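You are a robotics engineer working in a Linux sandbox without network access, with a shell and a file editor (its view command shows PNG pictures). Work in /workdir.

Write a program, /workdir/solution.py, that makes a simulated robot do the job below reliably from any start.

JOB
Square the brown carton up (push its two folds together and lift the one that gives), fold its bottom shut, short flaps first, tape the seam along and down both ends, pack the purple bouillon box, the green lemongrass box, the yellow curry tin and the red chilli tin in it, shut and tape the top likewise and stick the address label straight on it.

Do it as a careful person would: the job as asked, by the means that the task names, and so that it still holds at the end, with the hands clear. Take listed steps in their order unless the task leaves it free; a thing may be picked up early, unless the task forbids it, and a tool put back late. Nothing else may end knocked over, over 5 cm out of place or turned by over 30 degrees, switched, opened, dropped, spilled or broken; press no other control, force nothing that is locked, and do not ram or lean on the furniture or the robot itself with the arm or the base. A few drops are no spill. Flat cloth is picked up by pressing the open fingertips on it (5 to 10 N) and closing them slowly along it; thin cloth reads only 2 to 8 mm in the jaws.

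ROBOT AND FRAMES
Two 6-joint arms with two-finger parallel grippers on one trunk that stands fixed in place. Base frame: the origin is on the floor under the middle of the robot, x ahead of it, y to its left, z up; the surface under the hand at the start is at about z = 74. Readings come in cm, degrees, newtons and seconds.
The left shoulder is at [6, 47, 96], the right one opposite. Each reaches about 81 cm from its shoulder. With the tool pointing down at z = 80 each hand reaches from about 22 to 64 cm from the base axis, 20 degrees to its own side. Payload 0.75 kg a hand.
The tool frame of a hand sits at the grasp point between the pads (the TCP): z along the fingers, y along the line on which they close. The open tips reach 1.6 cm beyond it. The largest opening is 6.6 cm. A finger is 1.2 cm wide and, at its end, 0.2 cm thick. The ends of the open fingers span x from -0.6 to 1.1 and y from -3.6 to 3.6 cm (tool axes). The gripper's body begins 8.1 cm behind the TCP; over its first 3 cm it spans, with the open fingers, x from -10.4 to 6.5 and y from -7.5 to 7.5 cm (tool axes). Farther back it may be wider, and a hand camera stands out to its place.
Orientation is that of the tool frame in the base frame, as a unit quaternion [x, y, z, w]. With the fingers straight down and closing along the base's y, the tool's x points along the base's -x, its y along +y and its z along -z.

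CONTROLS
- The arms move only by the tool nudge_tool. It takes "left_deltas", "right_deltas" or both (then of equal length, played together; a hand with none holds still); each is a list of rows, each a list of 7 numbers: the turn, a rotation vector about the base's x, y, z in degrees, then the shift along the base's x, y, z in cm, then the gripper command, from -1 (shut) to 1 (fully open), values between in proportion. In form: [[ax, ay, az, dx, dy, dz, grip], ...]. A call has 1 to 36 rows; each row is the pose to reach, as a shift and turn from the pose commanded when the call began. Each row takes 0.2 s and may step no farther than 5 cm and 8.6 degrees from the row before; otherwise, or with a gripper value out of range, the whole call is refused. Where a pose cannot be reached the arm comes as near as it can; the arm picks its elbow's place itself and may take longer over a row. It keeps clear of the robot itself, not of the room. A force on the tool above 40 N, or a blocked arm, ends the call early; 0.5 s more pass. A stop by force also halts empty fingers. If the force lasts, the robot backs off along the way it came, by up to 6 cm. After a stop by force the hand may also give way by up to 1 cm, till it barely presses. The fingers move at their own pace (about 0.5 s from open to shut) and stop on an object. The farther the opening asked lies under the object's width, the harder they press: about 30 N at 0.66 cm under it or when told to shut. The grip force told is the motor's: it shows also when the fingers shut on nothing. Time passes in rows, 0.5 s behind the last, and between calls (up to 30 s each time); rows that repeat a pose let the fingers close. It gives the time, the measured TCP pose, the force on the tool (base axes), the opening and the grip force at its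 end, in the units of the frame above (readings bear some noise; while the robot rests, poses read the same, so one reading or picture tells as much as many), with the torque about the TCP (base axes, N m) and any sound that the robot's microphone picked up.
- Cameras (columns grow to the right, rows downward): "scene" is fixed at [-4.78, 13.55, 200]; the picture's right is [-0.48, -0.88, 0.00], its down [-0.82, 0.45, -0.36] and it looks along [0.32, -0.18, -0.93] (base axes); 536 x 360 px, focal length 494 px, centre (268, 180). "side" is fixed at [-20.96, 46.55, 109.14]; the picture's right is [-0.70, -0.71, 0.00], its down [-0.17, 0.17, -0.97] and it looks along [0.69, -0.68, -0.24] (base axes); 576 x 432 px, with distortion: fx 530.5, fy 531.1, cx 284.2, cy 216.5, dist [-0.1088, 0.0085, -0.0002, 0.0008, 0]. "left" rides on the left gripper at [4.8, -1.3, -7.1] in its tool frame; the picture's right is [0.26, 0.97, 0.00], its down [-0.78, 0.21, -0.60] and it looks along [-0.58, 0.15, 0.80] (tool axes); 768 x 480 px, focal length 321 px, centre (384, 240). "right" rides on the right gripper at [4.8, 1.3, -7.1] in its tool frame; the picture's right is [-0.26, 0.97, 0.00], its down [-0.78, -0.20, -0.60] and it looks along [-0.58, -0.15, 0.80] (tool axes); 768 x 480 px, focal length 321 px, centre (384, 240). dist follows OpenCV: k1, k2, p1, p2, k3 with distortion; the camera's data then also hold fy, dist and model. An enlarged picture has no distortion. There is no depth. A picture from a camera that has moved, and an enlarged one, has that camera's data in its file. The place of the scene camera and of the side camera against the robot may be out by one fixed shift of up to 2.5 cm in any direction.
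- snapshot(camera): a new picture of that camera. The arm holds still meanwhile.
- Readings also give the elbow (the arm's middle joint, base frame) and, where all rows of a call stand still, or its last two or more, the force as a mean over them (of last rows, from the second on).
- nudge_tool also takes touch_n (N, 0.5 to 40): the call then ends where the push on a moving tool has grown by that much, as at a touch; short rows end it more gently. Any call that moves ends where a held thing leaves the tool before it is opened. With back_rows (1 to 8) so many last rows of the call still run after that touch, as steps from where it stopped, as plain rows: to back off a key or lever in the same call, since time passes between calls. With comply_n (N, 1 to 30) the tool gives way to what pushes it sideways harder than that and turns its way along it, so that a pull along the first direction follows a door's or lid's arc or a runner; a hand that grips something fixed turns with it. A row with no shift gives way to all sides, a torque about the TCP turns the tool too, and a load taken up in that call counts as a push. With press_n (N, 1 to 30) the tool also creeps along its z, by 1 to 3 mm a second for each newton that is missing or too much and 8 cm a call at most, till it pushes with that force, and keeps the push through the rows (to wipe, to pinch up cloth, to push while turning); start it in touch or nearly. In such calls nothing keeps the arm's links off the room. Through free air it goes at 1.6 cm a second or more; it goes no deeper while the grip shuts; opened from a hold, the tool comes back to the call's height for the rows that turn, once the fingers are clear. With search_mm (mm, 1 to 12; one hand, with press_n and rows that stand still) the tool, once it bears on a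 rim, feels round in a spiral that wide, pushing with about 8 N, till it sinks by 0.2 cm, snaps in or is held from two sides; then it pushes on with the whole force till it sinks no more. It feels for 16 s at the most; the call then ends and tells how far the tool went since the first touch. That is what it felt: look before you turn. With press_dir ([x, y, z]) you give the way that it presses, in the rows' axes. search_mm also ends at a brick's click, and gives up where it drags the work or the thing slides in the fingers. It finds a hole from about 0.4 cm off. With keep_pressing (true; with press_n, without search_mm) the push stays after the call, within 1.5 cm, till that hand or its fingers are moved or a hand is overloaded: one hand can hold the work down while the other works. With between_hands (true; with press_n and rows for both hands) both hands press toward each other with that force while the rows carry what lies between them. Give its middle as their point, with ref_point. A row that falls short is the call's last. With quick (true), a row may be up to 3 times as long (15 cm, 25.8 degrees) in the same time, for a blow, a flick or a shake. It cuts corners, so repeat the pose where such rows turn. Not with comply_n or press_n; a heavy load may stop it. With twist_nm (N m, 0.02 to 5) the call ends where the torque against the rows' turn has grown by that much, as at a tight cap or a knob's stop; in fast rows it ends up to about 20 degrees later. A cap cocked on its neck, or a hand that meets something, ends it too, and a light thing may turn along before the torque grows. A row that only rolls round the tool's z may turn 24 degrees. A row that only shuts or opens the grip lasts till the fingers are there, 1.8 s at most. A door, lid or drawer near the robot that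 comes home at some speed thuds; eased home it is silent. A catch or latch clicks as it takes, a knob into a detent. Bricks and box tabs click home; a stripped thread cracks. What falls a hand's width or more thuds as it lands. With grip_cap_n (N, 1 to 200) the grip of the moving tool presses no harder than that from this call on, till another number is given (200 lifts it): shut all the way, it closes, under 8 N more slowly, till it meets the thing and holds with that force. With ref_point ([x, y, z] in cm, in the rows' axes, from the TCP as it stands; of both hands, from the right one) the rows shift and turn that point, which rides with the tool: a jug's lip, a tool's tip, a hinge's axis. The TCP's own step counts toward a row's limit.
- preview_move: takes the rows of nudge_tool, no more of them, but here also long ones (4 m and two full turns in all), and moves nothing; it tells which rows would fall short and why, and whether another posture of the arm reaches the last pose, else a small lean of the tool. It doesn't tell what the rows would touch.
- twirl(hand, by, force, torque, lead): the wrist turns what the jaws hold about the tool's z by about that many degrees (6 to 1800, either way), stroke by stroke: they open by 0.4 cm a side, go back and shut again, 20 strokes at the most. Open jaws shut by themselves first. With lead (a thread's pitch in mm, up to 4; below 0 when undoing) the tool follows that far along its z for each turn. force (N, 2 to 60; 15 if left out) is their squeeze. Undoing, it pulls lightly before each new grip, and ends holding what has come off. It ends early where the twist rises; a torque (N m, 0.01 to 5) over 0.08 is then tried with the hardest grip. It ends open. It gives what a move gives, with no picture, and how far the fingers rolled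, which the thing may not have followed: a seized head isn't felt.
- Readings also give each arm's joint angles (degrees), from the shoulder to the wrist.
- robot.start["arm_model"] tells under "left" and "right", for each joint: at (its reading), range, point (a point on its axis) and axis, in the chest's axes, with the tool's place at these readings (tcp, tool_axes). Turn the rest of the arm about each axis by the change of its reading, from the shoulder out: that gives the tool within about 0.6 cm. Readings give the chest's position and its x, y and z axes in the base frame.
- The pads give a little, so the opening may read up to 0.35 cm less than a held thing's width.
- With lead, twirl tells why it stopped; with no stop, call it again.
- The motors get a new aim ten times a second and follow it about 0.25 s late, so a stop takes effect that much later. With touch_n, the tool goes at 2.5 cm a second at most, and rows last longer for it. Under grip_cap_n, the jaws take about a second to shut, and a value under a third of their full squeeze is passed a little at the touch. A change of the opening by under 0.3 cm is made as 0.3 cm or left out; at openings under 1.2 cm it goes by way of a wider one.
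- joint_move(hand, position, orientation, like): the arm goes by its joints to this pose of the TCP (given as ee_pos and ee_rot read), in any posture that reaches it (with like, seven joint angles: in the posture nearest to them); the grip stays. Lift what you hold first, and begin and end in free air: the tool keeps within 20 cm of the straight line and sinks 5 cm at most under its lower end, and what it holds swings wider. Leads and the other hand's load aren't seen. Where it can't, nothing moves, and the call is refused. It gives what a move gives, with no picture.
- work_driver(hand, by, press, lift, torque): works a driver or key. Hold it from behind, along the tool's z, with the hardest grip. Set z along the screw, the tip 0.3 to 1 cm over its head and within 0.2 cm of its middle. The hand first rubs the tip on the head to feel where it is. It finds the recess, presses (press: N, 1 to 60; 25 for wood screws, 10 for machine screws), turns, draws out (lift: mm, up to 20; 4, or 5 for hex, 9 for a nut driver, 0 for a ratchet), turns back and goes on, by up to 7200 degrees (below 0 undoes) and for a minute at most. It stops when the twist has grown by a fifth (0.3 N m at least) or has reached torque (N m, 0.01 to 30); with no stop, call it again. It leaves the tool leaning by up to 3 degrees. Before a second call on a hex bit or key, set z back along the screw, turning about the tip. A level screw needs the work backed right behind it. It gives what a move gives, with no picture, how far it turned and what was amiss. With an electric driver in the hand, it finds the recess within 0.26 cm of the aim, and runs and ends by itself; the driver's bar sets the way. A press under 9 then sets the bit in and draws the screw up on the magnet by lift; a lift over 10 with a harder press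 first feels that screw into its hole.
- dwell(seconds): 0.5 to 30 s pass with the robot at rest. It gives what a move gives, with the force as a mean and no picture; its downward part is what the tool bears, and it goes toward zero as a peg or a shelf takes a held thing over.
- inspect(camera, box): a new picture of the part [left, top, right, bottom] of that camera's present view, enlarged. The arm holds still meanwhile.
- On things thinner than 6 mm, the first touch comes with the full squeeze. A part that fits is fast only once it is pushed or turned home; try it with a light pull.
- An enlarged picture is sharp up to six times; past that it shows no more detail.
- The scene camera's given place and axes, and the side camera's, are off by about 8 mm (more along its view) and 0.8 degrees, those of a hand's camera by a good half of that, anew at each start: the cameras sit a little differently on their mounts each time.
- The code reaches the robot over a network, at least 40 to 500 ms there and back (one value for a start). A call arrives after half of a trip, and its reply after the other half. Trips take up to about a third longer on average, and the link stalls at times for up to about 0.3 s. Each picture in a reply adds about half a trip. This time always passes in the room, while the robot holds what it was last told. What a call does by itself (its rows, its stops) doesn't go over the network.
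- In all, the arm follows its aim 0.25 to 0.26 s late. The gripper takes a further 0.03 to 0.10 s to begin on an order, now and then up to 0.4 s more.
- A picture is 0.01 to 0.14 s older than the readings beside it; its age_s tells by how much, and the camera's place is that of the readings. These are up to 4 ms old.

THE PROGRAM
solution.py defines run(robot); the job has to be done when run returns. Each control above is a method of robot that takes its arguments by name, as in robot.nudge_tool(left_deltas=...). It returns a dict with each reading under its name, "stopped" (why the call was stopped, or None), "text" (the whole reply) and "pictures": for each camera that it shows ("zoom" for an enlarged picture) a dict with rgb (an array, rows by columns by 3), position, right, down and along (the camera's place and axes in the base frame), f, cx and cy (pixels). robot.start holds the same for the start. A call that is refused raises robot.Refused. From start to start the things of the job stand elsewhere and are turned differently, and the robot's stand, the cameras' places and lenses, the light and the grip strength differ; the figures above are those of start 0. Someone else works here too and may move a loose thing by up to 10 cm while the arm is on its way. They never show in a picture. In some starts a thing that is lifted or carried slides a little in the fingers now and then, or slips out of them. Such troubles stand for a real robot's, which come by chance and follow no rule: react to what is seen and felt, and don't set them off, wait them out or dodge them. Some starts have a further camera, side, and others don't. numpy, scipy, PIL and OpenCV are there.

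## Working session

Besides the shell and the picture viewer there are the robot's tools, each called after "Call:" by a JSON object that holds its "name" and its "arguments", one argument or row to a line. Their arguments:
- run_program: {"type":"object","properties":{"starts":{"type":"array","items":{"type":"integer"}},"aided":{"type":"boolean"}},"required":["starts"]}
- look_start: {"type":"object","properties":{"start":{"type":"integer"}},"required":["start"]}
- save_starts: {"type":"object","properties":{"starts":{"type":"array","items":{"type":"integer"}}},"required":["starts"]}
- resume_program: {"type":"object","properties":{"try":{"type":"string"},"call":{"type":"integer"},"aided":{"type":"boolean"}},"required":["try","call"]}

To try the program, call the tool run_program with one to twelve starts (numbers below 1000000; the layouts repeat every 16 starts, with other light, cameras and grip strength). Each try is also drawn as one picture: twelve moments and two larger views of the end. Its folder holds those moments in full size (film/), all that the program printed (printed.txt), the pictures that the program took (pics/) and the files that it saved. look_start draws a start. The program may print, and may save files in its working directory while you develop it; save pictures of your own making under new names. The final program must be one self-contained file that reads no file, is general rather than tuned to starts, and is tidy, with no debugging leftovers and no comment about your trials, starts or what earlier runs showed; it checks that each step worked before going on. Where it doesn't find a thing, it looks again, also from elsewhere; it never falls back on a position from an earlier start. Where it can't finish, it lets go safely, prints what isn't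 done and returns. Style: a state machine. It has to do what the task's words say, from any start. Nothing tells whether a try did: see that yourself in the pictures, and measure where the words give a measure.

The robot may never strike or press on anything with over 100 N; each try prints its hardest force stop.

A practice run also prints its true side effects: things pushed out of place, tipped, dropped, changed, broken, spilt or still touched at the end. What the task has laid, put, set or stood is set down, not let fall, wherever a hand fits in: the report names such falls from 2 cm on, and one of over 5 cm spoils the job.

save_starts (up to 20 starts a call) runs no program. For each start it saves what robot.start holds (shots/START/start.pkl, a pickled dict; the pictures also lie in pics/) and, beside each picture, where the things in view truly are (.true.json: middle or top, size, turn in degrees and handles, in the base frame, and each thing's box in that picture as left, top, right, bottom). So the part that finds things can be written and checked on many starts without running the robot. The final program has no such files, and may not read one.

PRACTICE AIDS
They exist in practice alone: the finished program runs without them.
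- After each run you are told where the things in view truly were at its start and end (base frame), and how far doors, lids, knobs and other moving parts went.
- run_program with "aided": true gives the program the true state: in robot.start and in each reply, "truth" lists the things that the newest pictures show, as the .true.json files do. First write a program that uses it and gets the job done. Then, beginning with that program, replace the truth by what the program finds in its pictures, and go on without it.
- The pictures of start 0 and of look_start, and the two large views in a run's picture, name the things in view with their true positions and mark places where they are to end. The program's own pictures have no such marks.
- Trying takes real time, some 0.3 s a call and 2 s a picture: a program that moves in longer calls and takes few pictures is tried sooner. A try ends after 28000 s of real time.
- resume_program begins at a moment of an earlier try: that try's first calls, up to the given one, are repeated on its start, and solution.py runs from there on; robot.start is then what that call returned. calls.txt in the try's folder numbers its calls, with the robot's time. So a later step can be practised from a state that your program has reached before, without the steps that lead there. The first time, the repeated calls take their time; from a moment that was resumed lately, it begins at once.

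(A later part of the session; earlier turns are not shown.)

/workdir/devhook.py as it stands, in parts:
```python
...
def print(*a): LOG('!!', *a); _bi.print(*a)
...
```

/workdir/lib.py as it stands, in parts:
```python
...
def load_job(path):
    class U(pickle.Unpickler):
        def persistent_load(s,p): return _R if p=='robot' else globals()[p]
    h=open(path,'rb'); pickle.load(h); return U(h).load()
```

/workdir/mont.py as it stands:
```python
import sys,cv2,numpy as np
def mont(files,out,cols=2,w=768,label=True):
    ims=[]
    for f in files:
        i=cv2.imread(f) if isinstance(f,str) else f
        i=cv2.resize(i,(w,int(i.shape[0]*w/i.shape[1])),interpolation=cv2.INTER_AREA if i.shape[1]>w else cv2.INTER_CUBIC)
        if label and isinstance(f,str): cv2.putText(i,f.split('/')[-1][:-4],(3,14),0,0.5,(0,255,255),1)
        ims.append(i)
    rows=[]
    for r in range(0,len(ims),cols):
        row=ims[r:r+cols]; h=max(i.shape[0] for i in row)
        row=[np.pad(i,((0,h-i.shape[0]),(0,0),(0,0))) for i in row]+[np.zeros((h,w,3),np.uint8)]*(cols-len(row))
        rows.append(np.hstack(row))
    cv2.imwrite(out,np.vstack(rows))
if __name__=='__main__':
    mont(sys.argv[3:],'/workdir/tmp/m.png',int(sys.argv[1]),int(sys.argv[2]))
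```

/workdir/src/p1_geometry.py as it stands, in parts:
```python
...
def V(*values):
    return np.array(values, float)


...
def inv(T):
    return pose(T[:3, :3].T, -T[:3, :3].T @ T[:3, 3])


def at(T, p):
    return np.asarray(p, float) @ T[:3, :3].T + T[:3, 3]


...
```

```bash
cd /workdir && cat src/p5_bench.py; cat build.py devhook.py
```

```text
# ----------------------------------------------------------------- the bench

class Bench:
    """What is known of the table: finds the things and moves the goods about."""

    def __init__(self, robot):
        self.hands = Hands(robot)
        self.eyes = Eyes(self.hands)
        self.left, self.right = self.hands.arms
        self.goods, self.flat, self.gun, self.label = new_things()
        self.packed, self.box = [], None
        self.edge, self.work = None, None
        self.put_back = None

    @property
    def loose(self):
        return [good for good in self.goods if good not in self.packed]

    def note(self, thing):
        self.hands.obstacles[thing.name] = thing.blocks()

    def park(self, *arms):
        for arm in arms:
            if np.abs(arm.reading - PARKED).max() > 5:
                arm.travel(PARKED + arm.offset)

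    def peek(self, arm, target, sides):
        """A hand camera's picture of a point, from one of the offsets in sides."""
        poses = [arm.look_pose(target + side, target, heading(a) + Z / 5) for side in sides for a in range(0, 360, 30)]
        poses = [T for T in poses if self.hands.allows(arm, [T], room=3)]
        if not poses:
            raise Trouble('no place to look from')
        arm.goto([arm.choose(poses, lambda T: [T])])
        return self.eyes.hand(arm)

    def views(self, region, arms):
        """Pictures of a region: from the scene camera, again with the free arms out of its way, then from their cameras."""
        yield self.eyes.scene()
        self.park(*arms)
        yield self.eyes.scene()
        x0, x1, y0, y1 = region
        for y in np.interp((0.5, 0.2, 0.8), (0, 1), (y0, y1)):
            target = V((x0 + x1) / 2, y, TABLE)
            arm = min(arms, key=lambda arm: norm(arm.shoulder - target))
            yield self.peek(arm, target, [unit((arm.shoulder - target) * (1, 1, 0)) * d + Z * 38 for d in (10, 18, 26)])
            self.park(arm)

    def confirm(self, thing, view, place):
        """Measure a thing that a picture suggests at a place."""
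        if place is None:
            return False
        close = view if view.arm else self.eyes.scene(at(thing.posed(place), thing.solids))
        if thing.fit([close], place, 1.0):
            self.note(thing)
            return True
        return False

    def locate(self, things, arms):
        missing = list(things)
        for view in self.views(np.array([t.region for t in things]).mean(0), arms):
            missing = [t for t in missing if not self.confirm(t, view, t.seek(view))]
            if not missing:
                return
        raise Trouble('did not find the ' + ' and the '.join(t.name for t in missing))

    def sight(self, thing, arm):
        """A last look with the hand that is about to take a thing."""
        expected, views = thing.place, [self.eyes.hand(arm)]
        if not (thing.fit(views, expected, 0.6, 10) or thing.fit(views + [self.eyes.scene(thing.points)], expected, 0.6, 10)):
            raise Trouble(f'the {thing.name} is not where it was')
        self.note(thing)

    def see_box(self, *arms, needed=True):
        """Fit the carton to the scene camera's picture and to those of the given hands; gives the pictures."""
        views = [self.eyes.scene(self.box.points)] + [self.eyes.hand(arm) for arm in arms]
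        found = self.box.fit(views) or needed and self.box.fit([self.eyes.scene()] + views, wide=True)
        if needed and not found:
            raise Trouble('the carton does not look as it should')
        self.note(self.box)
        return views

    # Moving the goods

    def grasps(self, good, arm, place, kinds, blocks=None):
        """The grasps (tool poses in the thing's frame) by which an arm can take a good at a place."""
        for lean, off in kinds:
            for side in good.sides(20):
                K = good.grasp(side, lean, off)
                if self.can_hold(good, arm, on_table(*place) @ K, blocks):
                    yield K

    def can_hold(self, good, arm, T, blocks=None):
        return self.hands.allows(arm, [shifted(T, Z * 6), T], blocks or self.hands.blocks([good.name]), good.width + 1.7)

    def packing_grasps(self, good, place, blocks=None):
        return self.grasps(good, self.right, place, [(30, 0), (18, 0)] if good.round else [(8, 0.7), (0, 2), (14, 0)], blocks)

    def moving_grasps(self, good, arm, place, blocks=None):
        kinds = [(15, 0), (30, 0), (-15, 0), (-28, 0)] if good.round else [(0, 0), (15, 0), (0, 2), (28, 1), (-15, 0)]
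        return self.grasps(good, arm, place, kinds, blocks)

    def packable(self, good, place, blocks=None):
        return next(self.packing_grasps(good, place, blocks), None) is not None

    def later_blocks(self):
        """What will stand on the table, apart from the goods, while the carton is packed."""
        box = Box(self.work + Y, 90, True)
        box.flaps[[FRONT, BACK]] = -28
        return box.blocks() + self.gun.blocks() + self.label.blocks()

    def gettable(self, good, place):
        blocks = self.later_blocks()
        return self.packable(good, place, blocks) or next(self.moving_grasps(good, self.left, place, blocks), None) is not None

    def free_places(self, good, keep_clear):
        """Places on the table with room for a good, the nearest first."""
        blocks, places = self.hands.blocks([good.name]), []
        for x in np.arange(self.edge + 2.5, 60, 1.5):
            for y in np.arange(-30, 22, 1.5):
                for yaw in [0] if good.round else range(0, 180, 15):
                    hull = at(on_table(x, y, yaw), good.hull[good.hull[:, 2] == 0] + Z)
                    if hull[:, 0].min() > self.edge - 0.5 and hull[:, 0].max() < 62 and hull[:, 1].max() < 22:
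                        room = min(distance(blocks, hull).min(), distance(keep_clear, hull).min() + 1.2)
                        if room > 1.5:
                            places.append((norm(good.place[:2] - (x, y)) - 2.5 * min(room, 4), x, y, yaw))
        return [V(*place[1:]) for place in sorted(places)]

    def plan_move(self, good, keep_clear, suits):
        """Arm, grasp and goal for moving a good to a place that suits, or None."""
        grasps = [(arm, K) for arm in self.hands.arms for K in self.moving_grasps(good, arm, good.place)]
        places = self.free_places(good, keep_clear) if grasps else []
        for spare, place in [(spare, place) for spare in (0.7, 0.2) for place in places]:
            if all(suits(place + spare * d) for d in (Y, X, -Y, -X)):
                for arm, K in grasps:
                    for yaw in good.sides(40):
                        if self.can_hold(good, arm, on_table(*place + (0, 0, yaw)) @ K):
                            return arm, K, place + (0, 0, yaw)
        return None

    def take(self, good, arm, K):
        other = self.left if arm is self.right else self.right
        self.park(other)
        arm.grip(min(OPEN, good.width + 1.7), hold=0)
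        arm.goto([shifted(good.pose @ K, Z * 6), good.pose @ K])
        arm.move(shifted(good.pose @ K, Z * 4.5))
        self.sight(good, arm)
        T = good.pose @ K
        arm.move(shifted(T, Z * 2.8))
        arm.settle(shifted(T, Z * 2.8), 1)
        arm.shift(-Z * 2.8, cm=1.0, loaded=True)
        arm.grip(0, hold=3, grip_cap_n=22 if good.round else 12)
        if abs(arm.width - good.width) > 0.8:
            raise Trouble(f'missed the {good.name}')
        K = inv(good.pose) @ arm.pose
        arm.held, origin = at(inv(K), good.hull), good.place
        self.put_back = lambda: self.set_down(good, arm, K, origin)
        del self.hands.obstacles[good.name]
        arm.shift(Z * 6, cm=2, carrying=True)

    def check_grip(self, good, arm):
        if abs(arm.width - good.width) > 0.8:
            self.put_back = None
            raise Trouble(f'lost the {good.name}')

    def release(self, good, arm):
        self.put_back, arm.held = None, np.zeros((0, 3))
        arm.grip(min(OPEN, good.width + 1.0), grip_cap_n=200)

    def set_down(self, good, arm, K, place):
        self.check_grip(good, arm)
        T = on_table(*place) @ K
        arm.goto([shifted(T, Z * 6), T])
        self.check_grip(good, arm)
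        arm.move([shifted(T, Z * 1.5), shifted(T, Z * 0.7), T], cm=1.5, loaded=True, carrying=True)
        self.release(good, arm)
        good.place = place
        self.note(good)
        arm.shift(Z * 7, loaded=True)

    def move_good(self, good, arm, K, place):
        self.take(good, arm, K)
        self.set_down(good, arm, K, place)
        self.park(arm)

    def move_aside(self, good, keep_clear):
        """Take a good out of the way, to a place from which it can be packed later."""
        later = self.later_blocks() + self.hands.blocks([good.name, 'carton'])
        plan = good is self.loose[0] and self.plan_move(good, keep_clear, lambda place: self.packable(good, place, later))
        plan = plan or self.plan_move(good, keep_clear, lambda place: self.gettable(good, place))
        if plan:
            self.move_good(good, *plan)
        return bool(plan)

    def bring_in_reach(self, good):
        """Move a good to where the right hand can take it, after moving one that blocks this."""
        keep_clear, suits = self.box.blocks(), lambda place: self.packable(good, place)
        plan = self.plan_move(good, keep_clear, suits)
        if plan:
            return self.move_good(good, *plan)
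        for other in self.loose[1:]:
            del self.hands.obstacles[other.name]
            plan = self.plan_move(good, keep_clear, suits)
            self.note(other)
            wanted = plan and [block(on_table(*place), (-7.5, 7.5), (-6, 6), (0, 5)) for place in (plan[2], good.place)]
            if plan and self.move_aside(other, keep_clear + wanted):
                return None
        raise Trouble(f'no way to get at the {good.name}')
"""python3 build.py [final | key=value ...]"""
import sys,glob,re
src=''.join(open(f).read() for f in sorted(glob.glob('/workdir/src/p*.py')))
if sys.argv[1:]!=['final']:
    DEV={}
    for a in sys.argv[1:]:
        k,v=a.split('=',1)
        try: DEV[k]=eval(v) if k!='fix' else v
        except (NameError,SyntaxError): DEV[k]=v
    job=src[src.index('class Job(Bench)'):]
    states=sorted(n for n in set(re.findall(r"'(\w+)'",job)) if f'    def {n}(self):' in job)
    extra=open(f'/workdir/tmp/{DEV["x"]}.py').read()+'\nJob.experiment=experiment\n' if 'x' in DEV else ''
    if extra: states.append('experiment'); DEV['then']='experiment'
    src+='\n'+extra+f'\n\nDEV = {DEV!r}\nDEV_STATES = {states!r}\n'+open('/workdir/devhook.py').read()
    print(DEV,len(states),'states')
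compile(src,'solution.py','exec'); open('/workdir/solution.py','w').write(src)
import runpy,os; os.chdir('/workdir/tmp'); runpy.run_path('/workdir/solution.py')


# ---- development hook (not part of the final program)
import sys as _sys, os as _os, pickle as _pk, glob as _glob, re as _re, traceback as _tb, time as _time, builtins as _bi
np.set_printoptions(precision=1, suppress=True, linewidth=220)
_log = open('log.txt', 'w', buffering=1)
def LOG(*a): _bi.print(*a, file=_log)
def print(*a): LOG('!!', *a); _bi.print(*a)
def _where():
    f, out = _sys._getframe(1), []
    while f:
        s = f.f_locals.get('self')
        if isinstance(s, Bench) and f.f_code.co_name not in ('run', 'g', '<lambda>', '<listcomp>', '<dictcomp>', '<genexpr>'): out.append(f'{f.f_code.co_name}:{f.f_lineno}')
        f = f.f_back
    return '<'.join(out[:1] + out[1:][-1:])
def _drawn(view, solids, colour):
    im = np.ascontiguousarray(view.rgb[..., ::-1]); S = view.local(np.array(solids))
    for uv, W in view.outlines(S).values(): cv2.polylines(im, [np.round(np.clip(uv, -1e5, 1e5) * 8).astype(np.int32)], True, (255, 200, 0), 1, cv2.LINE_AA, 3)
    r = view.rim(S)
    if r:
        st = np.maximum(r[4], .9); f, g, h = find_edges(view.tint(colour), view.hidden(colour), r[2], r[3] * st[:, None], 5); hit = g & (np.abs(f * st / r[4]) < 3)
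        for p, a, b in zip(r[2], hit, h):
            if a or not b: cv2.circle(im, tuple(np.round(p).astype(int).tolist()), 2, (0, 255, 0) if a else (0, 0, 255), -1)
    return im
class _Tap:
    def __init__(s, robot): s.robot, s.start, s.Refused, s.n, s.job, s.truth, s.move, s.t, s.fits = robot, robot.start, robot.Refused, 0, None, {}, None, 0, 0
    def __getattr__(s, name):
        def call(**k):
            s.n += 1
            try: r = getattr(s.robot, name)(**k)
            except s.Refused as e: LOG(s.n, _where(), name, 'REFUSED', str(e)[:200]); s.n -= DEV.get('refused', 0); raise
            s.t = r.get('time_s', s.t)
            if 'right_moment' in r: s.last = r
            if 'truth' in r: s.truth = {t['name']: t for t in r['truth']}
            line = f"{s.n} {s.t:.0f}s {_where()} {name[:5]}"
            if name in ('nudge_tool', 'joint_move', 'dwell'):
                s.move = s.n, r['time_s'], r['right_ee_pos']
                for a in s.job.hands.arms:
                    if a.side + '_deltas' in k or k.get('hand') == a.side:
                        a.read(r)
                        line += f" {a.side[0].upper()}{len(k.get(a.side + '_deltas', []))} tip{a.tip} " + (f"lag{a.lag} a{gap(a.goal, a.pose)[1]:.0f} F{a.force.round()} w{a.width:.2f}" + (f" M{(s.job.box.pose[:3, :3].T @ a.moment).round()}" if ('tape' in _where() or 'exper' in _where()) and a.side == 'right' else '') if name != 'joint_move' else f'q{a.q.round()}')
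                text = r['text']; extra = _re.findall(r'(?:heard|sound)[^\n]*', text) + [l for l in text.split('\n') if 'short' in l]
                line += ''.join(' | ' + x[:200] for x in extra) + (f" STOP {r['stopped']}" if r['stopped'] else '')
            else: line += ' ' + k.get('camera', '')
            LOG(_re.sub(r'\[ +', '[', _re.sub(r' +', ' ', line)).replace('. ', ' ').replace('.]', ']'))
            if name == 'nudge_tool' and _where().split('<')[-1].split(':')[0] in DEV.get('probe', ()):
                cv2.imwrite(f'f{s.n:03d}_probe.jpg', s.inspect(camera='scene', box=[160, 70, 428, 250])['pictures']['zoom']['rgb'][..., ::-1]); LOG('      ' + _true_box() + ''.join(f" gun{at(inv(s.job.box.pose @ pose(p=Z * s.job.box.top)), v['centre'])}" for n, v in s.truth.items() if n == 'red tape gun' and 'tape' in _where()))
            return r
        return call
def _true_box():
    t = _tap.truth
    if 'brown carton' not in t: return ''
    c = t['brown carton']; out = f"truth front{V(*c['centre'])} yaw {c['yaw']} tilt {c['tilt']}"
    if 'brown carton back wall' in t: out += f" mid{(V(*c['centre']) + t['brown carton back wall']['centre']) / 2}"
    return out + ' ' + ' '.join(n.split()[2][0] + f"{v['now']:.0f}" for n, v in sorted(t.items()) if n.startswith('brown carton ') and 'now' in v and ('top' if _tap.job.box and _tap.job.box.upright else 'bottom') in n) + ''.join(f" sq{v['now']:.0f}" for n, v in t.items() if n == 'brown carton left wall')
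_fit = Fit.__init__
def _fit2(self, views, colour, model, *a, **k):
    _fit(self, views, colour, model, *a, **k); _tap.fits += 1; tag = f'{_tap.n:03d}_{_tap.fits:03d}'
< truncated lines 285-322 >
...date(keep)
        if name == DEV.get('stop') or (name, self.done) == DEV.get('stop'): raise _Stop
        try: return f(self)
        except Trouble:
            LOG('   ', ' '.join(f'{x.name}:{x.lineno}' for x in _tb.extract_tb(_sys.exc_info()[2])[1:])); self.troubled = getattr(self, 'troubled', 0) + 1
            for cam in ('scene', 'left', 'right') if DEV.get('shots', 1) else ():
                cv2.imwrite(f'f{_tap.n + 1:03d}_trouble_{cam}.jpg', (self.eyes.scene(grid((25, 60), (-35, 5), (80, 80))) if cam == 'scene' else self.eyes.hand(getattr(self, cam))).rgb[..., ::-1])
            LOG('      ' + _true_box())
            if self.troubled > DEV.get('troubles', 99): LOG('!!', name, _sys.exc_info()[1]); _bi.print(name, _sys.exc_info()[1]); raise _Stop
            raise
    return g
for _n in DEV_STATES: setattr(Job, _n, _state(_n, getattr(Job, _n)))
def run(robot):
    global _tap
    _tap = _Tap(robot); t = robot.start['time_s']; state = 'survey'
    if t > 0:
        hits = []
        for p in sorted(_glob.glob(f'/workdir/runs/{DEV["src"]}*/job_*.pkl'), key=lambda p: -_os.path.getmtime(p)):
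            move, name = _pk.load(open(p, 'rb'))
            if move[0] == DEV['call'] and DEV.get('state', name) == name: hits.append(p)
        h = open(hits[-1], 'rb'); _tap.move, state = _pk.load(h); job = _U(h).load(); _tap.n = _tap.move[0]; job.troubled = 0; LOG('resumed', hits[-1], np.subtract(_tap.move[2], robot.start['right_ee_pos']))
        for a in job.hands.arms: a.read(robot.start)
        state = DEV.get('then', state); exec(DEV.get('fix', ''), globals(), dict(job=job))
    else: job = Job(_tap)
    _tap.job = job
    try: job.run(state)
    except _Stop: LOG('stopped')
    except Exception: LOG(_tb.format_exc()); _bi.print(_tb.format_exc()[-400:])
    LOG(f'end t {_tap.t:.0f} cpu {_time.process_time():.0f}')
```

```bash
cd /workdir && cat tmp/x4.py; cat xl.sh; ./xl.sh 097_start34 | cut -c1-230 | head -70; sed -n 48,95p devhook.py | cut -c1-260
```

```text
def experiment(self):
    left, right = self.hands.arms; box = self.box
    end = 11 + BOARD + 1.2
    def truth(tag):
        v = self.eyes.hand(left); cv2.imwrite(f'x_{_tap.n}.jpg', v.rgb[..., ::-1])
        s = self.eyes.scene(box.points, 6); cv2.imwrite(f'y_{_tap.n}.jpg', s.rgb[..., ::-1]); g = _tap.truth.get('red tape gun')
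        B = box.pose[:3, :3]
        if g: LOG('      ', tag, 'lag', B.T @ right.lag, 'centre', at(inv(box.pose @ pose(p=Z * box.top)), V(*g['centre'])), 'c-tcp', B.T @ (V(*g['centre']) - right.pose[:3, 3]), g['yaw'], g['tilt'], _true_box())
    truth('start')
    left.shift(-Z * 1.2, cm=1, loaded=True)
    self.roll((end + 2.5, -4, -30), cm=1.5)
    self.roll((end + 1, -4.7, -30), cm=1); truth('free')
    self.roll((end, -4.7, -30, -8.5), cm=0.8)
    self.roll((end, -4.7, -30, -9.5), cm=0.8); truth('bear')
    self.roll((end, -2, -30, -9.5)); truth('up')
    self.roll((end, 0.3, -30, -9.5), borne=True); truth('rim')
    self.roll((end - 0.5, 2.5, -15), (10, 2.2, 5), borne=True, deg=4); truth('over')
    for x in (10, 7, 4, 1, -1):
        self.roll((x, -1, 5), borne=True); truth(x)
#!/bin/bash
sed -n "${2:-1},${3:-999}p" runs/$1/log.txt | grep -v "snaps\|inspe" | sed 's/[a-z_]*:[0-9]*<experiment:[0-9]* nudge//; s/^\([0-9]*\) [0-9]*s/\1/; s/ lag\[[^]]*\]//; s/truth front.*\] yaw/yaw/; s/ F\[[^]]*\]//' | awk '/^      /{printf " %s", $0; next}{printf "\n%s", $0}' | tr -s ' ' | cut -c1-330; echo

resumed /workdir/runs/093_start34/job_321.7_tape.pkl [ 0. -0. 0.]
== experiment at call 215 t 0 cpu 1 start lag [-0.1 0. 1.5] centre [23.5 0.9 14.8] c-tcp [ 0.8 0.1 -6.3] 165.0 88 yaw -39.0 tilt 90 mid[ 40.4 -15.8 86.6] b90 f90 l92 r96 sq87
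218 experiment:1954 nudge L3 tip[36.8 -13.5 92.4] a5 w4.49
219 R10 tip[62.2 -32.2 104 ] a1 w2.17 M[-7 -25 -13]
220 R3 tip[61.1 -31.1 102.4] a2 w2.17 M[-6 -9 17] free lag [-0. 0.2 1.7] centre [24. 0.4 4.9] c-tcp [-2. 0.1 -6.2] 145.0 90 yaw -39.0 tilt 90 mid[ 40.4 -15.8 86.6] b90 f90 l92 r96 sq87
223 R7 tip[59.6 -29.9 103.4] a5 w2.35 M[-7 -115 9] | heard: rip
224 R2 tip[59.4 -29.6 103.1] a5 w2.42 M[-8 -129 -11] bear lag [-2.4 1.5 1.3] centre [22.4 0.4 5.2] c-tcp [-1.2 0. -6.4] 151.0 89 yaw -39.0 tilt 90 mid[ 40.5 -15.6 86.6] b90 f90 l92 r96 sq87
227 R6 tip[59.4 -29.2 105.5] a6 w2.44 M[15 -114 -9] up lag [-2.2 1.1 1.5] centre [22.3 0.8 7.7] c-tcp [-1.2 0. -6.4] 153.0 89 yaw -39.0 tilt 90 mid[ 40.5 -15.6 86.6] b90 f90 l92 r96 sq87
230 R6 tip[59.4 -29.2 108.1] a6 w2.44 M[18 -114 -11] rim lag [-2.2 1.1 1.5] centre [22.3 0.8 10.2] c-tcp [-1.2 0. -6.4] 154.0 88 yaw -39.0 tilt 90 mid[ 40.5 -15.6 86.6] b90 f90 l92 r96 sq87
233 R26 tip[50 -21.6 114.4] a2 w2.17 M[1 16 3] over lag [-0.1 -0. 1. ] centre [12.8 0.3 17. ] c-tcp [ 1.9 -0.3 -6.2] -76.0 85 yaw -39.0 tilt 90 mid[ 40.4 -15.6 86.6] b90 f90 l92 r96 sq87
236 R7 tip[50.1 -21.7 113.1] a1 w2.17 M[-33 19 17] 10 lag [-0.1 -0. -0.9] centre [12.9 0.3 15.7] c-tcp [ 2. -0.3 -6.2] -66.0 87 yaw -39.0 tilt 90 mid[ 40.7 -15.4 86.6] b90 f90 l92 r96 sq87
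239 R6 tip[47.8 -20 113.2] a1 w2.17 M[-4 6 9] 7 lag [-0.3 0.2 -0.9] centre [10.2 0.2 15.8] c-tcp [ 2.1 -0.2 -6.1] -61.0 86 yaw -39.0 tilt 90 mid[ 40.6 -15.4 86.6] b90 f90 l92 r96 sq87
242 R6 tip[45.4 -18.1 113.2] a1 w2.17 M[-1 9 12] 4 lag [-0.3 0.2 -0.9] centre [ 7.1 0.1 15.8] c-tcp [ 2.1 -0.2 -6.2] -61.0 87 yaw -39.0 tilt 90 mid[ 40.6 -15.4 86.6] b90 f90 l92 r96 sq87
245 R6 tip[43.1 -16.3 113.2] a1 w2.17 M[-4 10 9] | heard: snap 1 lag [-0.3 0.3 -0.9] centre [ 4.2 -0. 15.8] c-tcp [ 2.1 -0.3 -6.2] -61.0 87 
248 R5 tip[41.6 -15 113.2] a1 w2.17 M[-15 9 5] -1 lag [-0.3 0.2 -0.9] centre [ 2.2 0. 15.8] c-tcp [ 2.1 -0.3 -6.2] -61.0 87 yaw -39.0 tilt 90 mid[ 40.6 -15.4 86.6] b90 f90 l92 r96 sq87
!! The carton is packed, taped and labelled.
end t 356 cpu 1

            return r
        return call
def _true_box():
    t = _tap.truth
    if 'brown carton' not in t: return ''
    c = t['brown carton']; out = f"truth front{V(*c['centre'])} yaw {c['yaw']} tilt {c['tilt']}"
    if 'brown carton back wall' in t: out += f" mid{(V(*c['centre']) + t['brown carton back wall']['centre']) / 2}"
    return out + ' ' + ' '.join(n.split()[2][0] + f"{v['now']:.0f}" for n, v in sorted(t.items()) if n.startswith('brown carton ') and 'now' in v and ('top' if _tap.job.box and _tap.job.box.upright else 'bottom') in n) + ''.join(f" sq{v['now']:.0f}" for n, v i
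_fit = Fit.__init__
def _fit2(self, views, colour, model, *a, **k):
    _fit(self, views, colour, model, *a, **k); _tap.fits += 1; tag = f'{_tap.n:03d}_{_tap.fits:03d}'
    line = f'    fit {tag} {colour} share {self.share:.2f} n {self.count}'
    if len(self.x) < 20:
        line += f' x{self.x} sd {np.sqrt(np.trace(self.cov[:2, :2])):.2f}'
        T = _tap.truth
        if colour == 'tape': S = model(self.x); line += f' roll {S[0].mean(0)} roller {S[1].mean(0)}'
        if colour == 'card': line += '\n      ' + _true_box()
        for n, v in T.items():
            if colour != 'card' and (n.startswith(colour) and 'gun' not in n or colour in ('red', 'tape') and n == 'red tape gun' or colour == 'paper' and 'label' in n) and 'centre' in v: line += f" | {n.split()[-1]} {v['centre']} {v.get('yaw')} t{v.get('tilt'
    LOG(_re.sub(r'\[ +', '[', _re.sub(r'(?<=\S) +', ' ', line)))
    if len(self.x) < 20 or self.share < 0.8:
        for i, v in enumerate(views): cv2.imwrite(f'f{tag}_{i}.jpg', _drawn(v, model(self.x), colour), [cv2.IMWRITE_JPEG_QUALITY, 80])
Fit.__init__ = _fit2
_bfit = Box.fit
def _bfit2(self, views, *a, **k):
    before = self.state.copy(); r = _bfit(self, views, *a, **k)
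    if _tap.truth:
        _pk.dump(dict(where=_where(), before=before, state=self.state, upright=self.upright, ok=r, truth=_tap.truth, q=[a.q for a in _tap.job.hands.arms], w=[a.width for a in _tap.job.hands.arms],
                  views=[dict(png=cv2.imencode('.png', v.rgb)[1], f=v.f, centre=v.centre, camera=v.camera, name=v.arm.side if v.arm else 'scene', white=_tap.job.eyes.white[v.arm.side if v.arm else 'scene']) for v in views]), open(f'box_{_tap.n:03d}.pkl', 'wb')
    return r
Box.fit = _bfit2
_cov = coverage
def coverage(view, points, aside):
    r = _cov(view, points, aside); im = np.ascontiguousarray(view.rgb[..., ::-1]); LOG('    coverage', r)
    for p in view.pixel(points): cv2.circle(im, tuple(np.round(np.clip(p, -1e4, 1e4)).astype(int).tolist()), 1, (255, 0, 0), -1)
    cv2.imwrite(f'f{_tap.n:03d}_cov.jpg', im); return r
class _P(_pk.Pickler):
    def persistent_id(s, o): return 'robot' if o is _tap else o.__name__ if isinstance(o, type) and globals().get(o.__name__) is o else None
class _U(_pk.Unpickler):
    def persistent_load(s, p): return _tap if p == 'robot' else globals()[p]
class _Stop(Exception): pass
def _state(name, f):
    def g(self):
        LOG(f'== {name} at call {_tap.move and _tap.move[0]} t {_tap.t:.0f} cpu {_time.process_time():.0f}')
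        if _tap.move:
            with open(f'job_{_tap.move[1]:.1f}_{name}.pkl', 'wb') as h:
                _pk.dump((_tap.move, name), h); o = self.eyes.overview; keep = dict(o.__dict__)
                for k in ('rgb', 'light', 'hue', 'chroma', 'dark'): o.__dict__.pop(k, None)
```

```bash
cd /workdir && cat lib.py | head -30; python3 - <<'EOF'
from lib import *
job=load_job('runs/093_start34/job_321.7_tape.pkl')
print(job.box.state, job.sag); print(np.round(job.gun_grip,2))
print(at(inv(job.box.pose),V(40.4,-15.8,74)))
EOF
ls runs/097_start34 | head -50
```

```text
"""exec the parts into one namespace: from lib import *"""
import glob,os,sys,pickle,json,time
for _f in sorted(glob.glob('/workdir/src/p*.py')): exec(compile(open(_f).read(),_f,'exec'),globals())
np.set_printoptions(precision=2,suppress=True,linewidth=170)
def load_pic(path):
    p=json.load(open(path.replace('.png','.json'))); p={k:(np.array(v,float) if isinstance(v,list) else v) for k,v in p.items()}
    p['rgb']=cv2.imread(path)[...,::-1].copy(); return p
def drawn(view,solids,colour=None):
    im=np.ascontiguousarray(view.rgb[...,::-1]); S=view.local(np.array(solids))
    for uv,W in view.outlines(S).values(): cv2.polylines(im,[np.round(uv*8).astype(np.int32)],True,(255,200,0),1,cv2.LINE_AA,3)
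    r=colour and view.rim(S)
    if r:
        st=np.maximum(r[4],.9); f,g,h=find_edges(view.tint(colour),view.hidden(colour),r[2],r[3]*st[:,None],5); hit=g&(np.abs(f*st/r[4])<2.5)
        for p,a,b in zip(r[2],hit,h):
            if a or not b: cv2.circle(im,tuple(np.round(p).astype(int).tolist()),2,(0,255,0) if a else (0,0,255),-1)
    return im
class _R:
    start={}; Refused=KeyError
def load_job(path):
    class U(pickle.Unpickler):
        def persistent_load(s,p): return _R if p=='robot' else globals()[p]
    h=open(path,'rb'); pickle.load(h); return U(h).load()
[ 40.36 -16.2  -39.69  87.26  92.05  86.47  93.11  90.12   1.23   0.89   3.09   0.22] 1.4900341720033197
[[ 0.87  0.04  0.49 -6.16]
 [ 0.06 -1.   -0.03 -2.47]
 [ 0.49  0.05 -0.87 -0.57]
 [ 0.    0.    0.    1.  ]]
[-0.22  0.34  0.  ]
calls.txt
film
film.png
job_321.7_experiment.pkl
log.txt
pics
printed.txt
solution.py
x_216.jpg
x_221.jpg
x_225.jpg
x_228.jpg
x_231.jpg
x_234.jpg
x_237.jpg
x_240.jpg
x_243.jpg
x_246.jpg
x_249.jpg
y_217.jpg
y_222.jpg
y_226.jpg
y_229.jpg
y_232.jpg
y_235.jpg
y_238.jpg
y_241.jpg
y_244.jpg
y_247.jpg
y_250.jpg
```

```bash
cd /workdir && python3 mont.py 2 800 runs/097_start34/x_237.jpg runs/097_start34/y_238.jpg runs/097_start34/x_243.jpg runs/097_start34/y_250.jpg
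```

```text
(no output)
```

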